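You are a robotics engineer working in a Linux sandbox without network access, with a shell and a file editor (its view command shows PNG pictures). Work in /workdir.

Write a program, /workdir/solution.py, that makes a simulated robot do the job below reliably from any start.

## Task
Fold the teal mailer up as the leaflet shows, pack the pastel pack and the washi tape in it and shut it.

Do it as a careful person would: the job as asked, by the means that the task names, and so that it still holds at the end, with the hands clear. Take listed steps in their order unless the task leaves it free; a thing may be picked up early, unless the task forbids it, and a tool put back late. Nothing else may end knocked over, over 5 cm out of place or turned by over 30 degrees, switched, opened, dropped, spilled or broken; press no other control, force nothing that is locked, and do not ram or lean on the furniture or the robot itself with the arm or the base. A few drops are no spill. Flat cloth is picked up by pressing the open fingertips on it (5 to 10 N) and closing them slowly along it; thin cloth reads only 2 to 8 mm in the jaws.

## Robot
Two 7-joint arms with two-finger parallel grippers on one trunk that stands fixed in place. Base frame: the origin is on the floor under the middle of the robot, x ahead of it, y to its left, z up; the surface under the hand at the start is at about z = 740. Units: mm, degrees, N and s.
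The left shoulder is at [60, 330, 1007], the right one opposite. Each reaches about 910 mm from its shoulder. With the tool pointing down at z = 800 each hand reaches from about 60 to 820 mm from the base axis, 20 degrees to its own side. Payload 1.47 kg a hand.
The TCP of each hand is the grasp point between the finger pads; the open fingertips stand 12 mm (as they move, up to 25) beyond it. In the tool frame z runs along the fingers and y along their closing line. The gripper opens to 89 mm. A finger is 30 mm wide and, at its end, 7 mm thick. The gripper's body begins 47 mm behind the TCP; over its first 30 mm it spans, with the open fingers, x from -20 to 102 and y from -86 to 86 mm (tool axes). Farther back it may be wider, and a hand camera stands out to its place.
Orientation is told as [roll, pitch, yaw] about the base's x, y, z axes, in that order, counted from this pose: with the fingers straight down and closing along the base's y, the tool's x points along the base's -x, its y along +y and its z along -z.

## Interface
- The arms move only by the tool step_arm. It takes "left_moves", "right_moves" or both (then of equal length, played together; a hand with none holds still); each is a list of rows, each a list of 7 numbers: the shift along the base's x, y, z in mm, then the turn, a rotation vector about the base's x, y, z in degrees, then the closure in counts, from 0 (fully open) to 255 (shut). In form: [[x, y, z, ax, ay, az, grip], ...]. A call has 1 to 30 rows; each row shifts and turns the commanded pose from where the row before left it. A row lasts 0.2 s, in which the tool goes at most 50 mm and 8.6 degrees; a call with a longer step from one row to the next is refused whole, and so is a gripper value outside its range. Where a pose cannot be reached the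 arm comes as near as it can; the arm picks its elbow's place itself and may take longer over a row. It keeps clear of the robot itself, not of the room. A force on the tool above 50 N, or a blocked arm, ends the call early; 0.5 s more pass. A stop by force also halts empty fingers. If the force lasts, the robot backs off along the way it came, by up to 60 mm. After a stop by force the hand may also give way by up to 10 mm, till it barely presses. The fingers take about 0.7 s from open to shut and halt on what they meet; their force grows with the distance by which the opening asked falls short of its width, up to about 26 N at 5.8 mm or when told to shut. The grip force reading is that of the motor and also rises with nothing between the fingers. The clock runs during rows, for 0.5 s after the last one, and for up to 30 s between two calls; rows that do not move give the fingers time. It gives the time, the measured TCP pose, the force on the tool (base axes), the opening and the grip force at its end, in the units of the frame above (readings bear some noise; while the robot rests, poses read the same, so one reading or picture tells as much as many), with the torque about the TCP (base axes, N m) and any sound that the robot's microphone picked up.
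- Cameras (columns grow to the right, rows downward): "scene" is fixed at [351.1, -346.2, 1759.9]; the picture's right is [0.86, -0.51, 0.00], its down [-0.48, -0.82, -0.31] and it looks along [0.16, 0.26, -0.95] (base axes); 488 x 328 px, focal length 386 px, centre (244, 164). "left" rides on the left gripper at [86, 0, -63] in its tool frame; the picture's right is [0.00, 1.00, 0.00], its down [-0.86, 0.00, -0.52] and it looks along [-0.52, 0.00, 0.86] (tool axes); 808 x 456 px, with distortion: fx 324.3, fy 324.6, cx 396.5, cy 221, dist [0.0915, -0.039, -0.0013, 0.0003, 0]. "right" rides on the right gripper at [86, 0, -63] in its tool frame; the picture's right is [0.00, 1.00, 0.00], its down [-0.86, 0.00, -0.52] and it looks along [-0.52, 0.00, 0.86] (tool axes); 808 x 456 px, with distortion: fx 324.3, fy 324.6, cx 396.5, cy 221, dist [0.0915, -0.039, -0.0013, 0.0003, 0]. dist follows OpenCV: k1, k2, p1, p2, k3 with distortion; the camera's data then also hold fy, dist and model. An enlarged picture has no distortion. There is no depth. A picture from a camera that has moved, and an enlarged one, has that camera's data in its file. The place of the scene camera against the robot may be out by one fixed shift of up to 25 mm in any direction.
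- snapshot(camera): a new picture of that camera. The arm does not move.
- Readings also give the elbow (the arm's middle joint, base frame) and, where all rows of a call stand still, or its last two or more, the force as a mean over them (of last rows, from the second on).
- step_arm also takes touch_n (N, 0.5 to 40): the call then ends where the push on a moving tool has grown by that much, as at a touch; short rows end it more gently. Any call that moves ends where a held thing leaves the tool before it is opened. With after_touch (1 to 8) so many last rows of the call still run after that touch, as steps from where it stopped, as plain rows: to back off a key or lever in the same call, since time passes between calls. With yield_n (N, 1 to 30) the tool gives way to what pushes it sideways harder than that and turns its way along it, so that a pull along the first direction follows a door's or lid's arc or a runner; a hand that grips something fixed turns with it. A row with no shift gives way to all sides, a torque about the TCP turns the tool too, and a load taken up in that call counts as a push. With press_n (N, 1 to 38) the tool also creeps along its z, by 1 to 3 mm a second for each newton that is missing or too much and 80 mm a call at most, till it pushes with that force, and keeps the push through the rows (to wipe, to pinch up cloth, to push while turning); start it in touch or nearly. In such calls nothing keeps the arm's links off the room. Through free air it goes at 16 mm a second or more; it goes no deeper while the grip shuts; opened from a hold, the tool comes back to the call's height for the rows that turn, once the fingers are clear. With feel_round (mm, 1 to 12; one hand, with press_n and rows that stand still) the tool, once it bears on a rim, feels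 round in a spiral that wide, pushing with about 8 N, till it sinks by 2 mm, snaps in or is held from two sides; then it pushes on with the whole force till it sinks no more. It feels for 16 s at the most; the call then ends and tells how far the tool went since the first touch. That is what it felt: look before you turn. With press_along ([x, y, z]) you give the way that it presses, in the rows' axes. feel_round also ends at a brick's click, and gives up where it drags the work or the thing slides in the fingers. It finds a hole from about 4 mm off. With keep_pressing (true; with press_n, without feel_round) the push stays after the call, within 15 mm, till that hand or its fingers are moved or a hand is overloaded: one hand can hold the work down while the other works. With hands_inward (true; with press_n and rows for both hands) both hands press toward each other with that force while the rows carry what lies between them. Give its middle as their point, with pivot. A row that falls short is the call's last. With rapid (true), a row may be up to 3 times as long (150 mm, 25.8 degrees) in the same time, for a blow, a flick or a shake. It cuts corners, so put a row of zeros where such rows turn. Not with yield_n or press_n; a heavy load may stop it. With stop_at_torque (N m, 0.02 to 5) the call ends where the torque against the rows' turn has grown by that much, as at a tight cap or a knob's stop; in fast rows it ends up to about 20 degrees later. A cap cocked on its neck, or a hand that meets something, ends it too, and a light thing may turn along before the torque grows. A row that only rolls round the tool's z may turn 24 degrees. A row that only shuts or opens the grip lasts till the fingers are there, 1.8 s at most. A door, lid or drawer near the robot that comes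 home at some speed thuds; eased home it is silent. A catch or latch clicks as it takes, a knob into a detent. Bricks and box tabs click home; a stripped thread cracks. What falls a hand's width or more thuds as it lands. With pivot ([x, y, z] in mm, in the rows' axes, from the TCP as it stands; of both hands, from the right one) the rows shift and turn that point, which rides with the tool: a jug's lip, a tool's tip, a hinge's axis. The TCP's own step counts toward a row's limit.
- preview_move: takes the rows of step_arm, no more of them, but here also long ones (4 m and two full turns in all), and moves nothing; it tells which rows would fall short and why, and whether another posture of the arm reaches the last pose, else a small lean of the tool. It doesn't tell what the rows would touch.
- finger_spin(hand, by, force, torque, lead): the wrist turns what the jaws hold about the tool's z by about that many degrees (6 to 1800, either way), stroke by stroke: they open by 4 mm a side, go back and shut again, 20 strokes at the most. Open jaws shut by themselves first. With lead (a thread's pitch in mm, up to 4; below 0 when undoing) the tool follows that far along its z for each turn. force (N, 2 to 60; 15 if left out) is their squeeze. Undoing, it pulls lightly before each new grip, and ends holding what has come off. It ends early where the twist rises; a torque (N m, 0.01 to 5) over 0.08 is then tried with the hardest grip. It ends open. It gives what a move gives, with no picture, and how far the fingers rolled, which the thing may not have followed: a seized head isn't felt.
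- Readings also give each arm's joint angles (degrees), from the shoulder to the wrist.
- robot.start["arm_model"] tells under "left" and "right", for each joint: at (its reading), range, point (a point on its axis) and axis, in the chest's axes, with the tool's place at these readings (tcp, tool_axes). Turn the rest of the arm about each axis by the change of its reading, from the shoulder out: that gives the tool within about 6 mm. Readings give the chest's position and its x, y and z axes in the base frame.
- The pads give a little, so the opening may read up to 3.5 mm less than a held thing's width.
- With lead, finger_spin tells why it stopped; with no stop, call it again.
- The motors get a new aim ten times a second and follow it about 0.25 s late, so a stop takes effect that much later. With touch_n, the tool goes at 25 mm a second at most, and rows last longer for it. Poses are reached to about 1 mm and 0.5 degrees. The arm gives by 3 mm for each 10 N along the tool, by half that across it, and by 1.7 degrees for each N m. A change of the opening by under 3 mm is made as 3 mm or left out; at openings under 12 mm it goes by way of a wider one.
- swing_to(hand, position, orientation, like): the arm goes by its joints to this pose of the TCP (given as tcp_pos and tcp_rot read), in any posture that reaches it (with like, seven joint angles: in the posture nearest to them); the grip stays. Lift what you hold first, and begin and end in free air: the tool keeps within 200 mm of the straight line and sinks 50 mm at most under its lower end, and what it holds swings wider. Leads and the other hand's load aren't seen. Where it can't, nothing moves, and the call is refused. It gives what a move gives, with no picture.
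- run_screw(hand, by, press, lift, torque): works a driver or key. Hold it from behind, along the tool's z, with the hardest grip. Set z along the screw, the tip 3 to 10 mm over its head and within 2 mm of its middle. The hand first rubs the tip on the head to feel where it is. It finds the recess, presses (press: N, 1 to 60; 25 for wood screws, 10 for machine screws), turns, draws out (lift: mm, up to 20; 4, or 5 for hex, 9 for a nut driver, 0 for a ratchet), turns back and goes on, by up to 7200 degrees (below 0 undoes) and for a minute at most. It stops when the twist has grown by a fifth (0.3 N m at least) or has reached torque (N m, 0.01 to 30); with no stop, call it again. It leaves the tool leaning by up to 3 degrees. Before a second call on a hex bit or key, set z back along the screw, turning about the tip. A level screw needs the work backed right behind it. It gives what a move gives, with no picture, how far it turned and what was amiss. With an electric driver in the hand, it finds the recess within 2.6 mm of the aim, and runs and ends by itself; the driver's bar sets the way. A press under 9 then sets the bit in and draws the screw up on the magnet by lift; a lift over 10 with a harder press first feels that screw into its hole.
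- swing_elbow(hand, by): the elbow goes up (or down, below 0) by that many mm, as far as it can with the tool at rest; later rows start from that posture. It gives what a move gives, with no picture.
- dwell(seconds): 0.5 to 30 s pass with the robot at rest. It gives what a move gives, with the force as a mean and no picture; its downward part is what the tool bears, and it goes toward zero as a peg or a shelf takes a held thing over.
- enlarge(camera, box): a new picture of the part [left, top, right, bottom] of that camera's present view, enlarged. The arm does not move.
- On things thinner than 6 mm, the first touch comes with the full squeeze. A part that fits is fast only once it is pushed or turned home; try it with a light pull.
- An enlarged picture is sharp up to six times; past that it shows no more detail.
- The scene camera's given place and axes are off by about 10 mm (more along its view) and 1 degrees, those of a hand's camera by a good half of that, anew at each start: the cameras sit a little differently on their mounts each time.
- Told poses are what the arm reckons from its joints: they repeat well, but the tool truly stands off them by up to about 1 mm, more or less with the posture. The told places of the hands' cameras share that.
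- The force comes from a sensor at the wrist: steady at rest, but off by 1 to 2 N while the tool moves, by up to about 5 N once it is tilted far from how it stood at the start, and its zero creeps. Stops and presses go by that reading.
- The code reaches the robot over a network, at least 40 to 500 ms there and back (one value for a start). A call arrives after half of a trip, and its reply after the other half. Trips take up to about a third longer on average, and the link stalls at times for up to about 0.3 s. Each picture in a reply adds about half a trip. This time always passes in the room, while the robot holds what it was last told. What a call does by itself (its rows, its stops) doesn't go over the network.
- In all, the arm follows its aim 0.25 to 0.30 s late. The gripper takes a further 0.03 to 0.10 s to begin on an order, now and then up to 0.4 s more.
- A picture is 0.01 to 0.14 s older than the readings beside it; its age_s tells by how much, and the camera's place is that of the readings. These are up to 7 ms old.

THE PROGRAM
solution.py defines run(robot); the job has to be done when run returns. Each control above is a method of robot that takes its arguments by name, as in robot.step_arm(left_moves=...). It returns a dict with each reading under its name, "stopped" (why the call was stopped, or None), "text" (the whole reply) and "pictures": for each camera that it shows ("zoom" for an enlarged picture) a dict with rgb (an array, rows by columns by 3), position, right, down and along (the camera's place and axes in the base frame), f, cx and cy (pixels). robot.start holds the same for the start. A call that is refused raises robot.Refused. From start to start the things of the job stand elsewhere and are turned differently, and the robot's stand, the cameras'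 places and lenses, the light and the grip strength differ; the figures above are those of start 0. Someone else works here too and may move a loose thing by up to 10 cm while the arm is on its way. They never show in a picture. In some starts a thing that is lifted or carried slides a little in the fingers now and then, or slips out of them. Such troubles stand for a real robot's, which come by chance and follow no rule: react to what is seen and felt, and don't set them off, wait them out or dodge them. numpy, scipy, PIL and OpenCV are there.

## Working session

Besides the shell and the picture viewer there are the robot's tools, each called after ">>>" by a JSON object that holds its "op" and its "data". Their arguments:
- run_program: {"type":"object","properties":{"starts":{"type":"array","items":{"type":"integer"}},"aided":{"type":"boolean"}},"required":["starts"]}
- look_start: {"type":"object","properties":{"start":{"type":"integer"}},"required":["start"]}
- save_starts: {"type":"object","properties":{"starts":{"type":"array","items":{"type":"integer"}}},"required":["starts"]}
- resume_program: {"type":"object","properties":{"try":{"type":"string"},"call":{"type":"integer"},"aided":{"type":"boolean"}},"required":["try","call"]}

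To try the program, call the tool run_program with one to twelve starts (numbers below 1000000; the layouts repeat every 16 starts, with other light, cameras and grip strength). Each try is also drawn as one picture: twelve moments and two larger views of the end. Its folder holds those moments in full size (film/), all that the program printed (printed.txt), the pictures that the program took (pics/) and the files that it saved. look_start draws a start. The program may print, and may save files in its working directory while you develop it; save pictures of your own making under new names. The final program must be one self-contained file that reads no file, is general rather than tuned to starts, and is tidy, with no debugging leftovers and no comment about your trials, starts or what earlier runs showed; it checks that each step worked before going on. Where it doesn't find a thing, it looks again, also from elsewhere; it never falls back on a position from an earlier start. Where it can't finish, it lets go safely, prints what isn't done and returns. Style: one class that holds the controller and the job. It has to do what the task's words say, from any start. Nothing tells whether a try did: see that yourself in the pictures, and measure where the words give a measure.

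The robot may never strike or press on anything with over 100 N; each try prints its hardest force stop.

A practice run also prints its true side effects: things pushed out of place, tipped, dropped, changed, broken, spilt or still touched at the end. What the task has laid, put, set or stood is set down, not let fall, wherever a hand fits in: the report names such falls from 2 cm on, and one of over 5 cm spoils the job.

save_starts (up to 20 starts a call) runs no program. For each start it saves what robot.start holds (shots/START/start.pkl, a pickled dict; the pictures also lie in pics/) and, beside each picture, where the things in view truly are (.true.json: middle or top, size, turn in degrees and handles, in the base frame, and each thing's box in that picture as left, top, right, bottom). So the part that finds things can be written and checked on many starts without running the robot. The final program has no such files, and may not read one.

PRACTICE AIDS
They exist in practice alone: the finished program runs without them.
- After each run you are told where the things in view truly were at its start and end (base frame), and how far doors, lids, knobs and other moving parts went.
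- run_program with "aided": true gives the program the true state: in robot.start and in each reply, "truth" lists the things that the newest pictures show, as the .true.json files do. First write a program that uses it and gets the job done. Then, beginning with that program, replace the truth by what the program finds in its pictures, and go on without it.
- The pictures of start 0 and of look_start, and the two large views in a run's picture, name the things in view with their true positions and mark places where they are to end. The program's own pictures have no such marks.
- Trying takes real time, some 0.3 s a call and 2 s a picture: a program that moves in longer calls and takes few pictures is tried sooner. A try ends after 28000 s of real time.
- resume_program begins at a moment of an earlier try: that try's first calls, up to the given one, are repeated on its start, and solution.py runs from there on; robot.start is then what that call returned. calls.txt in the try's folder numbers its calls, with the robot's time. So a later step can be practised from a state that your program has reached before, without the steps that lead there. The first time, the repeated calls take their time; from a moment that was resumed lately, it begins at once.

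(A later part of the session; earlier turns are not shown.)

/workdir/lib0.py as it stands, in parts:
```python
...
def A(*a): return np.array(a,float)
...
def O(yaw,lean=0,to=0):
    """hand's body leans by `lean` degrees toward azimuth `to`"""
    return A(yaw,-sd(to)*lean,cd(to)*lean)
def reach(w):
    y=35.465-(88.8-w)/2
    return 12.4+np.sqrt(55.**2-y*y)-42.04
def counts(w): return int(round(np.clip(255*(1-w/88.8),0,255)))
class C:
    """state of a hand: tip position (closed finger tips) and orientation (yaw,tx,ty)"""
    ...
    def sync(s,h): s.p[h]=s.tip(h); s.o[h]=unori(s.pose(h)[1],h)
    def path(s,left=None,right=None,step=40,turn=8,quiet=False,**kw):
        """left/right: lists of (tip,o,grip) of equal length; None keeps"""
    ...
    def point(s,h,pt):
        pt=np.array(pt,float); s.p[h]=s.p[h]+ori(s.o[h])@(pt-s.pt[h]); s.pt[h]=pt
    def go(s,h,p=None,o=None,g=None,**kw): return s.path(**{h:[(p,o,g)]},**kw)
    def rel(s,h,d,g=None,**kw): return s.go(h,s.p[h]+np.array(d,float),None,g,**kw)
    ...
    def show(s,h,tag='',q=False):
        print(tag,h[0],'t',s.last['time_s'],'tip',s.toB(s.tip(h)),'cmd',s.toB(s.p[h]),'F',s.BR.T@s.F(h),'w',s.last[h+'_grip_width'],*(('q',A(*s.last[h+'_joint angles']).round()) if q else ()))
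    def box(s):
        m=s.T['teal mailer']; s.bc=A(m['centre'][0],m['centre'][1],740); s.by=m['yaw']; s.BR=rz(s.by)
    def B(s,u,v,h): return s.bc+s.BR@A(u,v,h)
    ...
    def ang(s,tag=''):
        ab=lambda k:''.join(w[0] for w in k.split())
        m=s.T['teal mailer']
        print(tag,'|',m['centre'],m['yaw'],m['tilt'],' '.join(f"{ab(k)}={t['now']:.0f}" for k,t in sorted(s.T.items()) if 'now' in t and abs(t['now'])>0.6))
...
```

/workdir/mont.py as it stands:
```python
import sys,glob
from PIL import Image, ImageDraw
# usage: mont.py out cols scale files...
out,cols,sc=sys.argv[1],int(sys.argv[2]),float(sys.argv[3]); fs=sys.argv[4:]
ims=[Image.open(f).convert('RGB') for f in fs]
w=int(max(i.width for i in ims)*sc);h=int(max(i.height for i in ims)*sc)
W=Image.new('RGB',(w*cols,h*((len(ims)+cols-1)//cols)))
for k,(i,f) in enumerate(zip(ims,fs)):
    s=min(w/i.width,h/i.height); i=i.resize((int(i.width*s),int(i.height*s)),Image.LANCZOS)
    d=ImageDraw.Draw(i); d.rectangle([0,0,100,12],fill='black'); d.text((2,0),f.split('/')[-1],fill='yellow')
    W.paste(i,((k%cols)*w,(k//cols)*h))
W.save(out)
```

>>> {"op": "run_program", "data": {"starts": [5], "aided": true}}

```text
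start 5: the program ran to its end; ended at 67 s after 32 calls; force stops 0; side effects: swap box is still touched; swap box right front ear is still touched; picture: runs/016_start5/film.png
truly, at the start (base frame, mm): teal mailer middle [448.0, 31.0, 741.0], turned -101.0 degrees; pastel pack middle [506.0, 360.0, 749.0], turned -175.0 degrees; teal mailer inside top [452.0, 30.0, 743.0], turned -101.0 degrees; washi tape middle [466.0, -290.0, 749.0], turned -58.0 degrees; teal mailer right wall top middle [417.0, -131.0, 741.0], turned to 0.0 degrees (shut 90.0, open 0.0); teal mailer right inner wall middle [411.0, -165.0, 741.0], turned to 0.0 degrees (shut 90.0, open 0.0); teal mailer right outer wall middle [424.0, -97.0, 741.0], turned to 0.0 degrees (shut 90.0, open 0.0); teal mailer left front ear middle [381.0, 168.0, 741.0], turned to -0.0 degrees (shut 90.0, open 0.0); teal mailer left wall top middle [479.0, 193.0, 741.0], turned to 0.0 degrees (shut 90.0, open 0.0); teal mailer left inner wall middle [486.0, 226.0, 741.0], turned to 0.0 degrees (shut 90.0, open 0.0); teal mailer left outer wall middle [473.0, 158.0, 741.0], turned to 0.0 degrees (shut 90.0, open 0.0); teal mailer right back ear middle [515.0, -107.0, 741.0], turned to 0.0 degrees (shut 90.0, open 0.0); teal mailer right front ear middle [335.0, -72.0, 741.0], turned to -0.0 degrees (shut 90.0, open 0.0); teal mailer left back ear middle [561.0, 133.0, 741.0], turned to 0.0 degrees (shut 90.0, open 0.0); teal mailer front wall middle [357.0, 48.0, 741.0], turned to 0.0 degrees (shut 90.0, open 0.0); teal mailer right lid wing middle [609.0, -113.0, 741.0], turned to 0.0 degrees (shut 90.0, open 0.0)
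truly, at the end (base frame, mm): teal mailer middle [381.0, 9.0, 741.0], turned -98.0 degrees; pastel pack middle [506.0, 360.0, 749.0], turned -175.0 degrees; teal mailer inside top [385.0, 8.0, 743.0], turned -98.0 degrees; washi tape middle [466.0, -290.0, 749.0], turned -58.0 degrees; teal mailer right front ear middle [277.0, -78.0, 768.0], turned to 78.7 degrees (shut 90.0, open 0.0); teal mailer left outer wall middle [399.0, 138.0, 742.0], turned to 0.0 degrees (shut 90.0, open 0.0); teal mailer back wall middle [473.0, -4.0, 741.0], turned to 0.0 degrees (shut 90.0, open 0.0); teal mailer left back ear middle [488.0, 118.0, 742.0], turned to 0.0 degrees (shut 90.0, open 0.0); teal mailer right outer wall middle [364.0, -120.0, 742.0], turned to 0.0 degrees (shut 90.0, open 0.0); teal mailer right wall top middle [359.0, -154.0, 742.0], turned to -0.0 degrees (shut 90.0, open 0.0); teal mailer left wall top middle [403.0, 172.0, 742.0], turned to 0.0 degrees (shut 90.0, open 0.0); teal mailer front wall middle [289.0, 21.0, 741.0], turned to -0.0 degrees (shut 90.0, open 0.0); teal mailer right inner wall middle [354.0, -188.0, 742.0], turned to -0.0 degrees (shut 90.0, open 0.0); teal mailer left front ear middle [307.0, 143.0, 742.0], turned to 0.3 degrees (shut 90.0, open 0.0); teal mailer left inner wall middle [408.0, 206.0, 742.0], turned to 0.0 degrees (shut 90.0, open 0.0); teal mailer lid middle [564.0, -16.0, 742.0], turned to -0.0 degrees (shut 90.0, open 0.0)
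truly, parts that move: teal mailer right wall top turns from 90 (shut) to 0 (open) degrees: 0 at the start, 0 to 0 on the way, -0 at the end; teal mailer right inner wall turns from 90 (shut) to 0 (open) degrees: 0 at the start, 0 to 0 on the way, -0 at the end; teal mailer right outer wall turns from 90 (shut) to 0 (open) degrees: 0 at the start, 0 to 0 on the way, 0 at the end; teal mailer left front ear turns from 90 (shut) to 0 (open) degrees: -0 at the start, -0 to 0.3 on the way, 0.3 at the end; teal mailer left wall top turns from 90 (shut) to 0 (open) degrees: 0 at the start, 0 to 0 on the way, 0 at the end; teal mailer left inner wall turns from 90 (shut) to 0 (open) degrees: 0 at the start, 0 to 0 on the way, 0 at the end; teal mailer left outer wall turns from 90 (shut) to 0 (open) degrees: 0 at the start, 0 to 0.1 on the way, 0 at the end; teal mailer right back ear turns from 90 (shut) to 0 (open) degrees: 0 at the start, 0 to 0 on the way, 0 at the end
dragged l t 13.1 tip [  55.1 -114.     2. ] cmd [  55.1 -114.     2. ] F [-2.4  3.  10.1] w 89.9 q [ 69.  16. -17. 139.   9.  25. -45.]
  off left 8.5 1.0
 | [380.0, 10.0, 742.0] -97.0 0 
  off left 8.4 0.8
  off left 8.0 0.9
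 l t 20.9 tip [-40.3  20.9   2.9] cmd [-40.3  20.9   2.9] F [-3.1 -3.2 10.5] w 0.0 q [ 60.  15. -22. 139.  49.  24.  -6.]
 r t 23.1 tip [174.9 -95.2  59.7] cmd [175. -95.  60.] F [-0.5 -0.2  0.3] w 0.0 q [ 51. -40. -43. 181.  21.  23. -96.]
 r t 24.2 tip [173.9 -95.5 -11.5] cmd [175. -95. -12.] F [-0.1 -0.4  0.5] w 0.0 q [  98.  -37.  -91.  178.   32.   -3. -117.]
 r t 25.2 tip [135.3 -95.7 -17.6] cmd [134.  -95.  -17.4] F [ 5.  -1.6  1.2] w 0.0
 | [381.0, 9.0, 741.0] -98.0 0 rfe=25
15 r t 27.5 tip [137.9 -95.3   4. ] cmd [138.1 -95.    4.3] F [ 0.1 -0.3 -0.5] w 0.0
held | [381.0, 9.0, 741.0] -98.0 0 rfe=37
free | [381.0, 9.0, 741.0] -98.0 0 rfe=26
30 r t 31.3 tip [135.2 -95.2  15.3] cmd [135.9 -95.   15.3] F [ 0.4 -0.7 -0.3] w 0.0
held | [381.0, 9.0, 741.0] -98.0 0 rfe=46
free | [381.0, 9.0, 741.0] -98.0 0 rfe=26
45 r t 35.1 tip [130.4 -95.   25. ] cmd [130.9 -95.   25.2] F [ 0.4 -0.3 -0.6] w 0.0
held | [381.0, 9.0, 741.0] -98.0 0 rfe=56
free | [381.0, 9.0, 741.0] -98.0 0 rfe=26
60 r t 39.0 tip [123.2 -94.9  33.1] cmd [123.4 -95.   33.6] F [ 0.4 -0.7 -0.2] w 0.0
held | [381.0, 9.0, 741.0] -98.0 0 fw=1 rfe=69
free | [381.0, 9.0, 741.0] -98.0 0 fw=1 rfe=33
90 r t 42.9 tip [102.7 -94.8  43.2] cmd [103.5 -95.   43.2] F [ 0.4 -0.3  0. ] w 0.0
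held | [381.0, 9.0, 741.0] -98.0 0 rfe=95
free | [381.0, 9.0, 741.0] -98.0 0 rfe=47
110 r t 46.7 tip [ 88.7 -94.9  43.6] cmd [ 88.7 -95.   43.4] F [ 0.2 -0.1 -0. ] w 0.0
held | [381.0, 9.0, 741.0] -98.0 0 rfe=110
free | [381.0, 9.0, 741.0] -98.0 0 rfe=56
130 r t 50.7 tip [ 74.3 -94.6  39. ] cmd [ 74.6 -95.   38.5] F [0.2 0.3 0.2] w 0.0
held | [381.0, 9.0, 741.0] -98.0 0 rfe=126
free | [381.0, 9.0, 741.0] -98.0 0 rfe=65
150 r t 54.5 tip [ 63.1 -94.6  29.4] cmd [ 63.1 -95.   29.1] F [0.1 0.1 0.2] w 0.0
held | [381.0, 9.0, 741.0] -98.0 0 rfe=140
free | [381.0, 9.0, 741.0] -98.0 0 rfe=78
10 s | [381.0, 9.0, 741.0] -98.0 0 rfe=79
```

```bash
cd /workdir; python3 mont.py pics/m.png 2 1 runs/016_start5/pics/0[1-9]*.png runs/016_start5/film/0[2-4]*.png; cat runs/016_start5/calls.txt | head -12; python3 -c "
from PIL import Image; print(Image.open('runs/016_start5/film/00_0s.png').size)"; ls runs/016_start5/film
```

```text
1 2.6 s swing_to
2 4.8 s swing_to
3 7.2 s step_arm
4 9.3 s step_arm
5 10.3 s step_arm
6 13.1 s step_arm
7 14.1 s step_arm
8 17.1 s step_arm
9 17.9 s step_arm
10 19.3 s step_arm
11 20.9 s step_arm
12 23.1 s step_arm
(640, 400)
00_0s.png
01_7s.png
02_13s.png
03_19s.png
04_25s.png
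05_31s.png
06_37s.png
07_43s.png
08_48s.png
09_55s.png
10_67s.png
11_67s.png
```

View /workdir/pics/m.png

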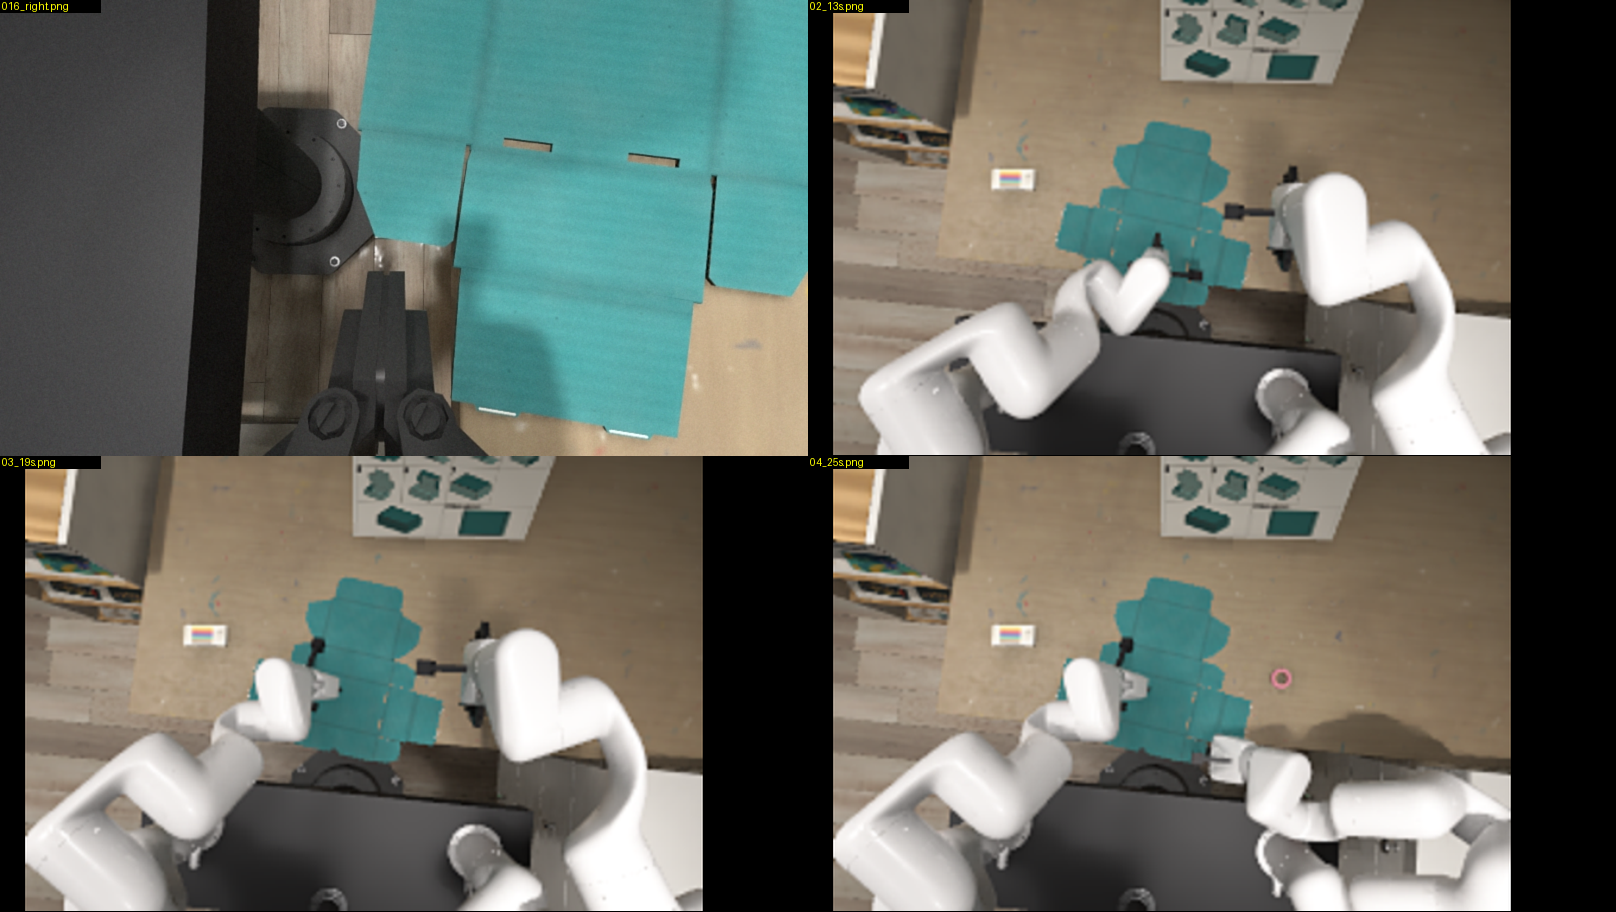

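```bash
cd /workdir; cat > e6.py <<'E'
def run(robot):
    c=C(robot); c.box(); h='left'; sg=1
    for name,w,o,n,step in (('open',88.8,O(90),10,6),('open5',88.8,O(90),4,6),('open lean',88.8,O(90,10,90),8,6),('closed',0,O(90),8,6),('closedlean',0,O(90,10,0),8,6)):
        c.box(); c.point(h,(0,0,reach(w)))
        c.go(h,c.B(0,20,15),o,counts(w)); c.sync(h)
        c.rel(h,(0,0,-30),touch_n=3,step=4,quiet=True)
        c.path(**{h:[(None,)]*4},press_n=n); c.show(h,name); c.ang()
        sg=-sg
        c.rel(h,(sg*48,0,0),step=step,press_n=n); c.show(h,'x'); c.ang()
        c.go(h,c.p[h]+A(0,sg*48,0),step=step,press_n=n); c.show(h,'y'); c.ang()
        c.go(h,None,c.o[h]+A(20*sg,0,0),turn=3,press_n=n); c.show(h,'yaw'); c.ang()
        c.rel(h,(0,0,20)); c.sync(h)
E
cat lib0.py e6.py > solution.py
```

```text
(no output)
```

>>> {"op": "resume_program", "data": {"try": "runs/013_start4", "call": 2, "aided": true}}

```text
start 4: the program ran to its end; ended at 72 s after 35 calls; force stops 0; side effects: none; picture: runs/017_start4/film.png
truly, at the start (base frame, mm): teal mailer middle [570.0, 53.0, 741.0], turned -106.0 degrees; pastel pack middle [655.0, 358.0, 749.0], turned 105.0 degrees; teal mailer inside top [574.0, 52.0, 743.0], turned -106.0 degrees; washi tape middle [606.0, -286.0, 749.0], turned -56.0 degrees; teal mailer right inner wall middle [514.0, -138.0, 741.0], turned to 0.0 degrees (shut 90.0, open 0.0); teal mailer right wall top middle [524.0, -105.0, 741.0], turned to 0.0 degrees (shut 90.0, open 0.0); teal mailer right front ear middle [448.0, -39.0, 741.0], turned to -0.0 degrees (shut 90.0, open 0.0); teal mailer right outer wall middle [534.0, -72.0, 741.0], turned to 0.0 degrees (shut 90.0, open 0.0); teal mailer right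 back ear middle [624.0, -90.0, 741.0], turned to 0.0 degrees (shut 90.0, open 0.0); teal mailer front wall middle [481.0, 79.0, 741.0], turned to 0.0 degrees (shut 90.0, open 0.0); teal mailer right lid wing middle [717.0, -105.0, 741.0], turned to 0.0 degrees (shut 90.0, open 0.0); teal mailer back wall middle [660.0, 27.0, 741.0], turned to -0.0 degrees (shut 90.0, open 0.0)
truly, at the end (base frame, mm): teal mailer middle [542.0, 7.0, 741.0], turned -104.0 degrees; pastel pack middle [655.0, 358.0, 749.0], turned 105.0 degrees; teal mailer inside top [546.0, 6.0, 743.0], turned -104.0 degrees; washi tape middle [606.0, -286.0, 749.0], turned -56.0 degrees; teal mailer back wall middle [632.0, -15.0, 741.0], turned to -0.0 degrees (shut 90.0, open 0.0); teal mailer front wall middle [452.0, 29.0, 742.0], turned to 0.1 degrees (shut 90.0, open 0.0); teal mailer right outer wall middle [511.0, -119.0, 742.0], turned to 0.0 degrees (shut 90.0, open 0.0); teal mailer right back ear middle [602.0, -134.0, 742.0], turned to 0.0 degrees (shut 90.0, open 0.0); teal mailer right front ear middle [424.0, -90.0, 742.0], turned to 0.2 degrees (shut 90.0, open 0.0); teal mailer right wall top middle [502.0, -153.0, 742.0], turned to 0.0 degrees (shut 90.0, open 0.0); teal mailer left outer wall middle [573.0, 133.0, 742.0], turned to 0.0 degrees (shut 90.0, open 0.0); teal mailer left back ear middle [660.0, 104.0, 742.0], turned to 0.0 degrees (shut 90.0, open 0.0); teal mailer left front ear middle [482.0, 148.0, 742.0], turned to 0.0 degrees (shut 90.0, open 0.0); teal mailer right inner wall middle [494.0, -186.0, 742.0], turned to 0.0 degrees (shut 90.0, open 0.0); teal mailer lid middle [721.0, -37.0, 742.0], turned to 0.0 degrees (shut 90.0, open 0.0); teal mailer left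 wall top middle [581.0, 167.0, 742.0], turned to 0.0 degrees (shut 90.0, open 0.0)
truly, parts that move: teal mailer right inner wall turns from 90 (shut) to 0 (open) degrees: 0 at the start, 0 to 0 on the way, 0 at the end; teal mailer right wall top turns from 90 (shut) to 0 (open) degrees: 0 at the start, 0 to 0 on the way, 0 at the end; teal mailer right front ear turns from 90 (shut) to 0 (open) degrees: -0 at the start, -0 to 0.2 on the way, 0.2 at the end; teal mailer right outer wall turns from 90 (shut) to 0 (open) degrees: 0 at the start, 0 to 0 on the way, 0 at the end; teal mailer right back ear turns from 90 (shut) to 0 (open) degrees: 0 at the start, 0 to 0 on the way, 0 at the end; teal mailer front wall turns from 90 (shut) to 0 (open) degrees: 0 at the start, 0 to 0.1 on the way, 0.1 at the end; teal mailer right lid wing turns from 90 (shut) to 0 (open) degrees: 0 at the start, 0 to 0.1 on the way, 0.1 at the end; teal mailer back wall turns from 90 (shut) to 0 (open) degrees: -0 at the start, -0 to -0 on the way, -0 at the end
open l t 12.6 tip [ 0.4 20.9  2.7] cmd [ 0.4 20.9  2.7] F [-1.1 -3.5  8.9] w 89.3
 | [571.0, 53.0, 741.0] -106.0 0 
x l t 14.9 tip [ 12.9 -20.3   1.5] cmd [ 12.9 -20.3   1.5] F [-1.7  3.6 10.7] w 90.4
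 | [545.0, 52.0, 741.0] -106.0 0 
y l t 17.1 tip [ 58. -12.  -1.] cmd [ 58. -12.  -1.] F [-3.5 -1.1  8.3] w 91.2
 | [543.0, 17.0, 741.0] -105.0 0 
yaw l t 19.2 tip [ 62.  -11.2  -2.8] cmd [ 62.  -11.2  -2.8] F [ 0.9 -0.2  7.9] w 91.2
 | [543.0, 17.0, 741.0] -105.0 0 
  # ['stopped in row 1 (left hand): the held thing left the tool; the commanded pose is now the measured one']
open5 l t 24.6 tip [ 0.3 20.   2.8] cmd [ 0.3 20.   2.8] F [-0.5 -1.2  3.5] w 88.8
 | [544.0, 17.0, 741.0] -105.0 0 
x l t 26.8 tip [-12.3  66.3   2.8] cmd [-12.3  66.3   2.8] F [ 0.2 -1.7  3.8] w 89.3
 | [562.0, 16.0, 741.0] -105.0 0 
y l t 29.1 tip [-58.6  53.8   2.9] cmd [-58.6  53.8   2.9] F [ 0.9 -1.2  3.5] w 89.3
 | [563.0, 39.0, 741.0] -105.0 0 
yaw l t 31.2 tip [-60.2  54.3   3. ] cmd [-60.2  54.3   3. ] F [-0.3 -0.7  4.9] w 88.8
 | [563.0, 39.0, 741.0] -105.0 0 
open lean l t 37.2 tip [ 0.7 21.6  5.1] cmd [ 0.7 21.6  5.1] F [-0.8 -2.8  6.8] w 89.3
 | [564.0, 38.0, 741.0] -105.0 0 
x l t 39.5 tip [ 12.7 -20.2   4.5] cmd [ 12.7 -20.2   4.5] F [-1.2  3.2  7.9] w 89.9
 | [537.0, 37.0, 741.0] -104.0 0 
y l t 41.8 tip [ 59.5 -13.6   4.5] cmd [ 59.5 -13.6   4.5] F [-1.8 -0.5  5.4] w 89.9
 | [533.0, 8.0, 741.0] -104.0 0 
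yaw l t 43.8 tip [ 64.1 -14.1   3.7] cmd [ 64.1 -14.1   3.7] F [ 2.4 -3.   8.7] w 89.9
 | [540.0, 12.0, 741.0] -105.0 0 
closed l t 50.1 tip [ 0.4 21.   2.7] cmd [ 0.4 21.   2.7] F [-0.7 -3.   7.5] w 0.0
 | [540.0, 12.0, 741.0] -105.0 0 
x l t 52.5 tip [-12.1  66.2   2.7] cmd [-12.1  66.2   2.7] F [ 0.6 -4.4 10.2] w 0.0
 | [564.0, 12.0, 741.0] -105.0 0 
y l t 54.9 tip [-57.3  55.6   2.8] cmd [-57.3  55.6   2.8] F [ 2.8 -0.5  7.3] w 0.0
 | [567.0, 39.0, 741.0] -105.0 0 
yaw l t 57.1 tip [-60.4  57.4   2.8] cmd [-60.4  57.4   2.8] F [0.2 0.9 8.5] w 0.0
 | [566.0, 39.0, 741.0] -105.0 0 
  off left 5.8 0.1
closedlean l t 63.4 tip [ 0.3 19.3  2.8] cmd [ 0.3 19.3  2.8] F [-0.6 -1.3  7. ] w 0.0
 | [567.0, 39.0, 741.0] -105.0 0 
x l t 65.6 tip [ 12.  -26.1   2.9] cmd [ 12.  -26.1   2.9] F [-0.7  1.4  5. ] w 0.0
 | [542.0, 38.0, 741.0] -105.0 0 
y l t 67.9 tip [ 57.8 -14.6   3. ] cmd [ 57.8 -14.6   3. ] F [-3.6 -1.   7.8] w 0.0
 | [542.0, 8.0, 741.0] -104.0 0 
yaw l t 70.0 tip [ 60.2 -16.8   3.3] cmd [ 60.2 -16.8   3.3] F [-2.3 -3.3  9.4] w 0.0
 | [542.0, 7.0, 741.0] -104.0 0
```

```bash
cd /workdir && ls && cat lib0.py && cat e6.py
```

```text
e1.py
e2.py
e3.py
e4.py
e5.py
e6.py
lib0.py
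mont.py
pics
runs
shots
solution.py
start0
tab.py
vis.py
import numpy as np, pickle, cv2, time
from scipy.spatial.transform import Rotation as Rot
R0=np.diag([-1.,1.,-1.])
def rpy(r,p,y): return Rot.from_euler('xyz',[r,p,y],degrees=True).as_matrix()@R0
def rx(a): return Rot.from_euler('x',a,degrees=True).as_matrix()
def ry(a): return Rot.from_euler('y',a,degrees=True).as_matrix()
def rz(a): return Rot.from_euler('z',a,degrees=True).as_matrix()
def A(*a): return np.array(a,float)
def sd(a): return np.sin(np.radians(a))
def cd(a): return np.cos(np.radians(a))
np.set_printoptions(precision=1,suppress=True,linewidth=200)
TIP=25.
def ori(o): return Rot.from_rotvec([o[1],o[2],0],degrees=True).as_matrix()@rz(o[0])@R0
def unori(R,h):
    z=R[:,2]; ax=np.cross([0,0,-1],z); n=np.linalg.norm(ax); t=ax/max(n,1e-9)*np.degrees(np.arctan2(n,-z[2]))
    Y=Rot.from_rotvec(-t,degrees=True).as_matrix()@R@R0; y=np.degrees(np.arctan2(Y[1,0],Y[0,0]))
    y=(y+35)%360-35 if h=='left' else 35-(35-y)%360
    return A(y,t[0],t[1])
def O(yaw,lean=0,to=0):
    """hand's body leans by `lean` degrees toward azimuth `to`"""
    return A(yaw,-sd(to)*lean,cd(to)*lean)
def reach(w):
    y=35.465-(88.8-w)/2
    return 12.4+np.sqrt(55.**2-y*y)-42.04
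def counts(w): return int(round(np.clip(255*(1-w/88.8),0,255)))
class C:
    """state of a hand: tip position (closed finger tips) and orientation (yaw,tx,ty)"""
    def __init__(s,robot):
        s.r=robot; s.last=robot.start; s.T={}; s.note(robot.start)
        if 'left_tcp_pos' not in robot.start: s.note(robot.dwell(seconds=0.5))
        s.grip={h:int(np.clip(255*(1-s.last[h+'_grip_width']/88.8),0,255)) for h in('left','right')}
        for h in s.grip:
            if s.grip[h]<5: s.grip[h]=0
            if s.grip[h]>235: s.grip[h]=255
        s.p={}; s.o={}; s.pt={h:A(0,0,TIP) for h in s.grip}
        for h in s.grip: s.sync(h)
    def note(s,r):
        for t in r.get('truth',[]) or []: s.T[t['name'].replace('teal mailer ','')]=t
        if 'left_tcp_pos' in r: s.last=r
        return r
    def pose(s,h): return np.array(s.last[h+'_tcp_pos'],float),rpy(*s.last[h+'_tcp_rot'])
    def tip(s,h):
        p,R=s.pose(h); return p+R@s.pt[h]
    def F(s,h): return np.array(s.last.get(h+'_mean force',s.last[h+'_wrist_force']),float)
    def sync(s,h): s.p[h]=s.tip(h); s.o[h]=unori(s.pose(h)[1],h)
    def path(s,left=None,right=None,step=40,turn=8,quiet=False,**kw):
        """left/right: lists of (tip,o,grip) of equal length; None keeps"""
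        W={h:w for h,w in(('left',left),('right',right)) if w}
        n=len(next(iter(W.values()))); rows={h:[] for h in W}
        cur={h:(s.p[h],s.o[h]) for h in W}
        for i in range(n):
            k=1; tg={}
            for h,w in W.items():
                e=tuple(w[i])+(None,None)
                p=cur[h][0] if e[0] is None else np.array(e[0],float); o=cur[h][1] if e[1] is None else np.array(e[1],float)
                do=o-cur[h][1]
                k=max(k,int(np.ceil(np.linalg.norm(p-cur[h][0])/step-1e-6)),int(np.ceil(np.linalg.norm(do)/turn-1e-6)))
                tg[h]=(p,o)
                if e[2] is not None: s.grip[h]=int(e[2])
            for h in W:
                (p0,o0),(p1,o1)=cur[h],tg[h]; Ra=ori(o0); pa=p0-Ra@s.pt[h]
                for j in range(1,k+1):
                    Rb=ori(o0+(o1-o0)*j/k); pb=p0+(p1-p0)*j/k-Rb@s.pt[h]
                    rows[h].append([*map(float,pb-pa),*map(float,Rot.from_matrix(Rb@Ra.T).as_rotvec(degrees=True)),s.grip[h]]); pa,Ra=pb,Rb
                cur[h]=tg[h]
        N=len(next(iter(rows.values())))
        for i in range(0,N,30):
            r=s.note(s.r.step_arm(**{h+'_moves':rows[h][i:i+30] for h in W},**kw))
            odd=[l for l in r['text'].split('\n') if not l.startswith(('left_','right_','chest','time_s')) and 'joints allow' not in l]
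            odd=[l[:60] if 'as much as was asked' in l else l for l in odd]
            if odd and not quiet: print('  #',odd)
            if 'out of reach' in r['text']:
                for h in W: s.show(h,'FAIL',1)
                raise RuntimeError('reach')
            if r['stopped']:
                for h in W: s.sync(h)
                return r
        for h in W:
            s.p[h],s.o[h]=cur[h]
            if 'press_n' in kw or 'yield_n' in kw: s.sync(h)
            e=np.linalg.norm(s.tip(h)-s.p[h]); ea=np.degrees(Rot.from_matrix(s.pose(h)[1]@ori(s.o[h]).T).magnitude())
            if e>5 or ea>3: print('  off',h,round(e,1),round(ea,1))
        return r
    def point(s,h,pt):
        pt=np.array(pt,float); s.p[h]=s.p[h]+ori(s.o[h])@(pt-s.pt[h]); s.pt[h]=pt
    def go(s,h,p=None,o=None,g=None,**kw): return s.path(**{h:[(p,o,g)]},**kw)
    def rel(s,h,d,g=None,**kw): return s.go(h,s.p[h]+np.array(d,float),None,g,**kw)
    def setgrip(s,h,g):
        s.grip[h]=int(g); return s.note(s.r.step_arm(**{h+'_moves':[[0,0,0,0,0,0,int(g)]]}))
    def dwell(s,t=.5): return s.note(s.r.dwell(seconds=t))
    def snap(s,c): return s.note(s.r.snapshot(camera=c))['pictures'][c]
    def zoom(s,c,box): return s.note(s.r.enlarge(camera=c,box=[int(b) for b in box]))['pictures']['zoom']
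    def show(s,h,tag='',q=False):
        print(tag,h[0],'t',s.last['time_s'],'tip',s.toB(s.tip(h)),'cmd',s.toB(s.p[h]),'F',s.BR.T@s.F(h),'w',s.last[h+'_grip_width'],*(('q',A(*s.last[h+'_joint angles']).round()) if q else ()))
    def box(s):
        m=s.T['teal mailer']; s.bc=A(m['centre'][0],m['centre'][1],740); s.by=m['yaw']; s.BR=rz(s.by)
    def B(s,u,v,h): return s.bc+s.BR@A(u,v,h)
    def D(s,u,v,h): return s.BR@A(u,v,h)
    def toB(s,p): return s.BR.T@(np.array(p)-s.bc)
    def ang(s,tag=''):
        ab=lambda k:''.join(w[0] for w in k.split())
        m=s.T['teal mailer']
        print(tag,'|',m['centre'],m['yaw'],m['tilt'],' '.join(f"{ab(k)}={t['now']:.0f}" for k,t in sorted(s.T.items()) if 'now' in t and abs(t['now'])>0.6))
    def hold(s,h,p,o,n=15):
        s.point(h,(0,0,TIP)); s.go(h,np.array(p)+A(0,0,12),o,255)
        s.rel(h,(0,0,-25),touch_n=3,step=4,quiet=True)
        s.path(**{h:[(None,)]*5},press_n=n,keep_pressing=True)
    def catch(s,h,out,n=4.):
        """hand stands outside the edge, over the table; feel the table, then press the edge"""
        s.rel(h,(0,0,-25),touch_n=2,step=3,quiet=True); s.show(h,'table'); s.rel(h,A(0,0,-.6)-out*2); s.show(h)
        for k in range(14):
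            s.rel(h,-out); s.show(h)
            if s.F(h)@out>n: return True
        return False

    def home(s):
        for h,k in(('left',1),('right',-1)):
            r=s.note(s.r.swing_to(hand=h,position=[440,k*220,1030],orientation=[0,0,k*90],like=[50,-15,-30,120,-8,75,-65]))
            s.sync(h)
    def drag(s,h,xy,yaw,hy,at=(0,0),n=10):
        """press with open fingers at box point `at` (hand yaw hy at the end), bring box to xy,yaw"""
        s.box(); dy=(yaw-s.by+180)%360-180
        s.point(h,(0,0,reach(88.8)))
        s.go(h,s.B(*at,25),O(hy-dy),0)
        s.rel(h,(0,0,-30),touch_n=3,step=4,quiet=True)
        s.path(**{h:[(None,)]*2},press_n=n)
        p=A(*xy,0)+rz(yaw)@A(*at,0); p[2]=s.p[h][2]
        s.go(h,p,O(hy),step=12,turn=4,press_n=n); s.show(h,'dragged',1)
        s.rel(h,(0,0,30)); s.box(); s.ang()
def run(robot):
    c=C(robot); c.box(); h='left'; sg=1
    for name,w,o,n,step in (('open',88.8,O(90),10,6),('open5',88.8,O(90),4,6),('open lean',88.8,O(90,10,90),8,6),('closed',0,O(90),8,6),('closedlean',0,O(90,10,0),8,6)):
        c.box(); c.point(h,(0,0,reach(w)))
        c.go(h,c.B(0,20,15),o,counts(w)); c.sync(h)
        c.rel(h,(0,0,-30),touch_n=3,step=4,quiet=True)
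        c.path(**{h:[(None,)]*4},press_n=n); c.show(h,name); c.ang()
        sg=-sg
        c.rel(h,(sg*48,0,0),step=step,press_n=n); c.show(h,'x'); c.ang()
        c.go(h,c.p[h]+A(0,sg*48,0),step=step,press_n=n); c.show(h,'y'); c.ang()
        c.go(h,None,c.o[h]+A(20*sg,0,0),turn=3,press_n=n); c.show(h,'yaw'); c.ang()
        c.rel(h,(0,0,20)); c.sync(h)
```

```bash
cd /workdir && cat vis.py mont.py tab.py; ls runs; ls shots/0 shots/0/pics; ls start0/pics
```

```text
import numpy as np, cv2, json
from PIL import Image
def load(f):
    p=json.load(open(f.replace('.png','.json'))); p['rgb']=np.array(Image.open(f).convert('RGB')); return p
def proj(p,X):
    d=np.asarray(X,float)-np.array(p['position'])
    z=d@np.array(p['along']); x=d@np.array(p['right'])/z; y=d@np.array(p['down'])/z
    if p.get('dist') is not None:
        k1,k2,p1,p2,k3=p['dist']; r2=np.minimum(x*x+y*y,2.6); k=1+k1*r2+k2*r2*r2+k3*r2**3
        x,y=x*k+2*p1*x*y+p2*(r2+2*x*x), y*k+p1*(r2+2*y*y)+2*p2*x*y
    u=p['f']*x+p['cx']; v=p.get('fy',p['f'])*y+p['cy']
    return np.stack([np.where(z>1,u,-1e4),np.where(z>1,v,-1e4)],-1)
def rect(p,O,U,V,ur,vr,s=2,grid=10):
    us=np.arange(ur[0],ur[1],1/s); vs=np.arange(vr[1],vr[0],-1/s)
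    X=np.array(O)+us[None,:,None]*np.array(U)+vs[:,None,None]*np.array(V)
    m=proj(p,X).astype(np.float32)
    im=cv2.remap(p['rgb'],m[...,0],m[...,1],cv2.INTER_CUBIC)
    if grid:
        o=im.copy()
        for u in range(int(np.ceil(ur[0]/grid))*grid,int(ur[1]),grid):
            x=int(round((u-ur[0])*s)); cv2.line(o,(x,0),(x,im.shape[0]),(255,0,0) if u%50==0 else (255,255,0),1)
        for v in range(int(np.ceil(vr[0]/grid))*grid,int(vr[1]),grid):
            y=int(round((vr[1]-v)*s)); cv2.line(o,(0,y),(im.shape[1],y),(255,0,0) if v%50==0 else (255,255,0),1)
        im=cv2.addWeighted(im,.7,o,.3,0)
        for u in range(int(np.ceil(ur[0]/50))*50,int(ur[1]),50): cv2.putText(im,str(u),(int((u-ur[0])*s),12),0,.4,(255,255,255))
        for v in range(int(np.ceil(vr[0]/50))*50,int(vr[1]),50): cv2.putText(im,str(v),(0,int((vr[1]-v)*s)),0,.4,(255,255,255))
    return im
import sys,glob
from PIL import Image, ImageDraw
# usage: mont.py out cols scale files...
out,cols,sc=sys.argv[1],int(sys.argv[2]),float(sys.argv[3]); fs=sys.argv[4:]
ims=[Image.open(f).convert('RGB') for f in fs]
w=int(max(i.width for i in ims)*sc);h=int(max(i.height for i in ims)*sc)
W=Image.new('RGB',(w*cols,h*((len(ims)+cols-1)//cols)))
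for k,(i,f) in enumerate(zip(ims,fs)):
    s=min(w/i.width,h/i.height); i=i.resize((int(i.width*s),int(i.height*s)),Image.LANCZOS)
    d=ImageDraw.Draw(i); d.rectangle([0,0,100,12],fill='black'); d.text((2,0),f.split('/')[-1],fill='yellow')
    W.paste(i,((k%cols)*w,(k//cols)*h))
W.save(out)
import json,glob,numpy as np,pickle
for i in range(16):
    T={}
    for f in glob.glob(f'shots/{i}/pics/*.true.json'):
        for t in json.load(open(f))['things']: T[t['name']]=t
    m=T['teal mailer']
    d=pickle.load(open(f'shots/{i}/start.pkl','rb'))
    print(i,m['centre'],m['size'],m['yaw'],m['foot_top_z'],'| in',T.get('teal mailer inside',{}).get('size'),'| P',[T.get('pastel pack',{}).get(k) for k in('centre','size','yaw')],'| W',[T.get('washi tape',{}).get(k) for k in('centre','size')], d['chest position'])
    print('    ',[k for k in T if not k.startswith('teal mailer') and k not in('pastel pack','washi tape')])
    if i in (1,4,10):
        c=np.array(m['centre']);a=np.radians(m['yaw']);R=np.array([[np.cos(a),np.sin(a),0],[-np.sin(a),np.cos(a),0],[0,0,1]])
        for k,t in sorted(T.items()):
            if 'pivot' in t:
                print('      ',k,np.round(R@(t['centre']-c)),'piv',np.round(R@(t['pivot']-c)),'ax',np.round(R@t['axis'],1),[np.round(R@(h-c)) for h in t.get('handles',[])],t['shut_open'],t['now'])
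            elif 'top' in t: print('      ',k,np.round(R@(t['top']-c)),t)
002_start1
003_start1
004_start1
005_start1
006_start5
007_start5
008_start5
009_start5
010_start4
011_start4
012_start4
013_start4
014_start4
015_start4
016_start5
017_start4
shots/0:
pics
start.pkl

shots/0/pics:
000_left.json
000_left.png
000_left.true.json
000_right.json
000_right.png
000_right.true.json
000_scene.json
000_scene.png
000_scene.true.json
000_left.json
000_left.png
000_right.json
000_right.png
000_scene.json
000_scene.png
```

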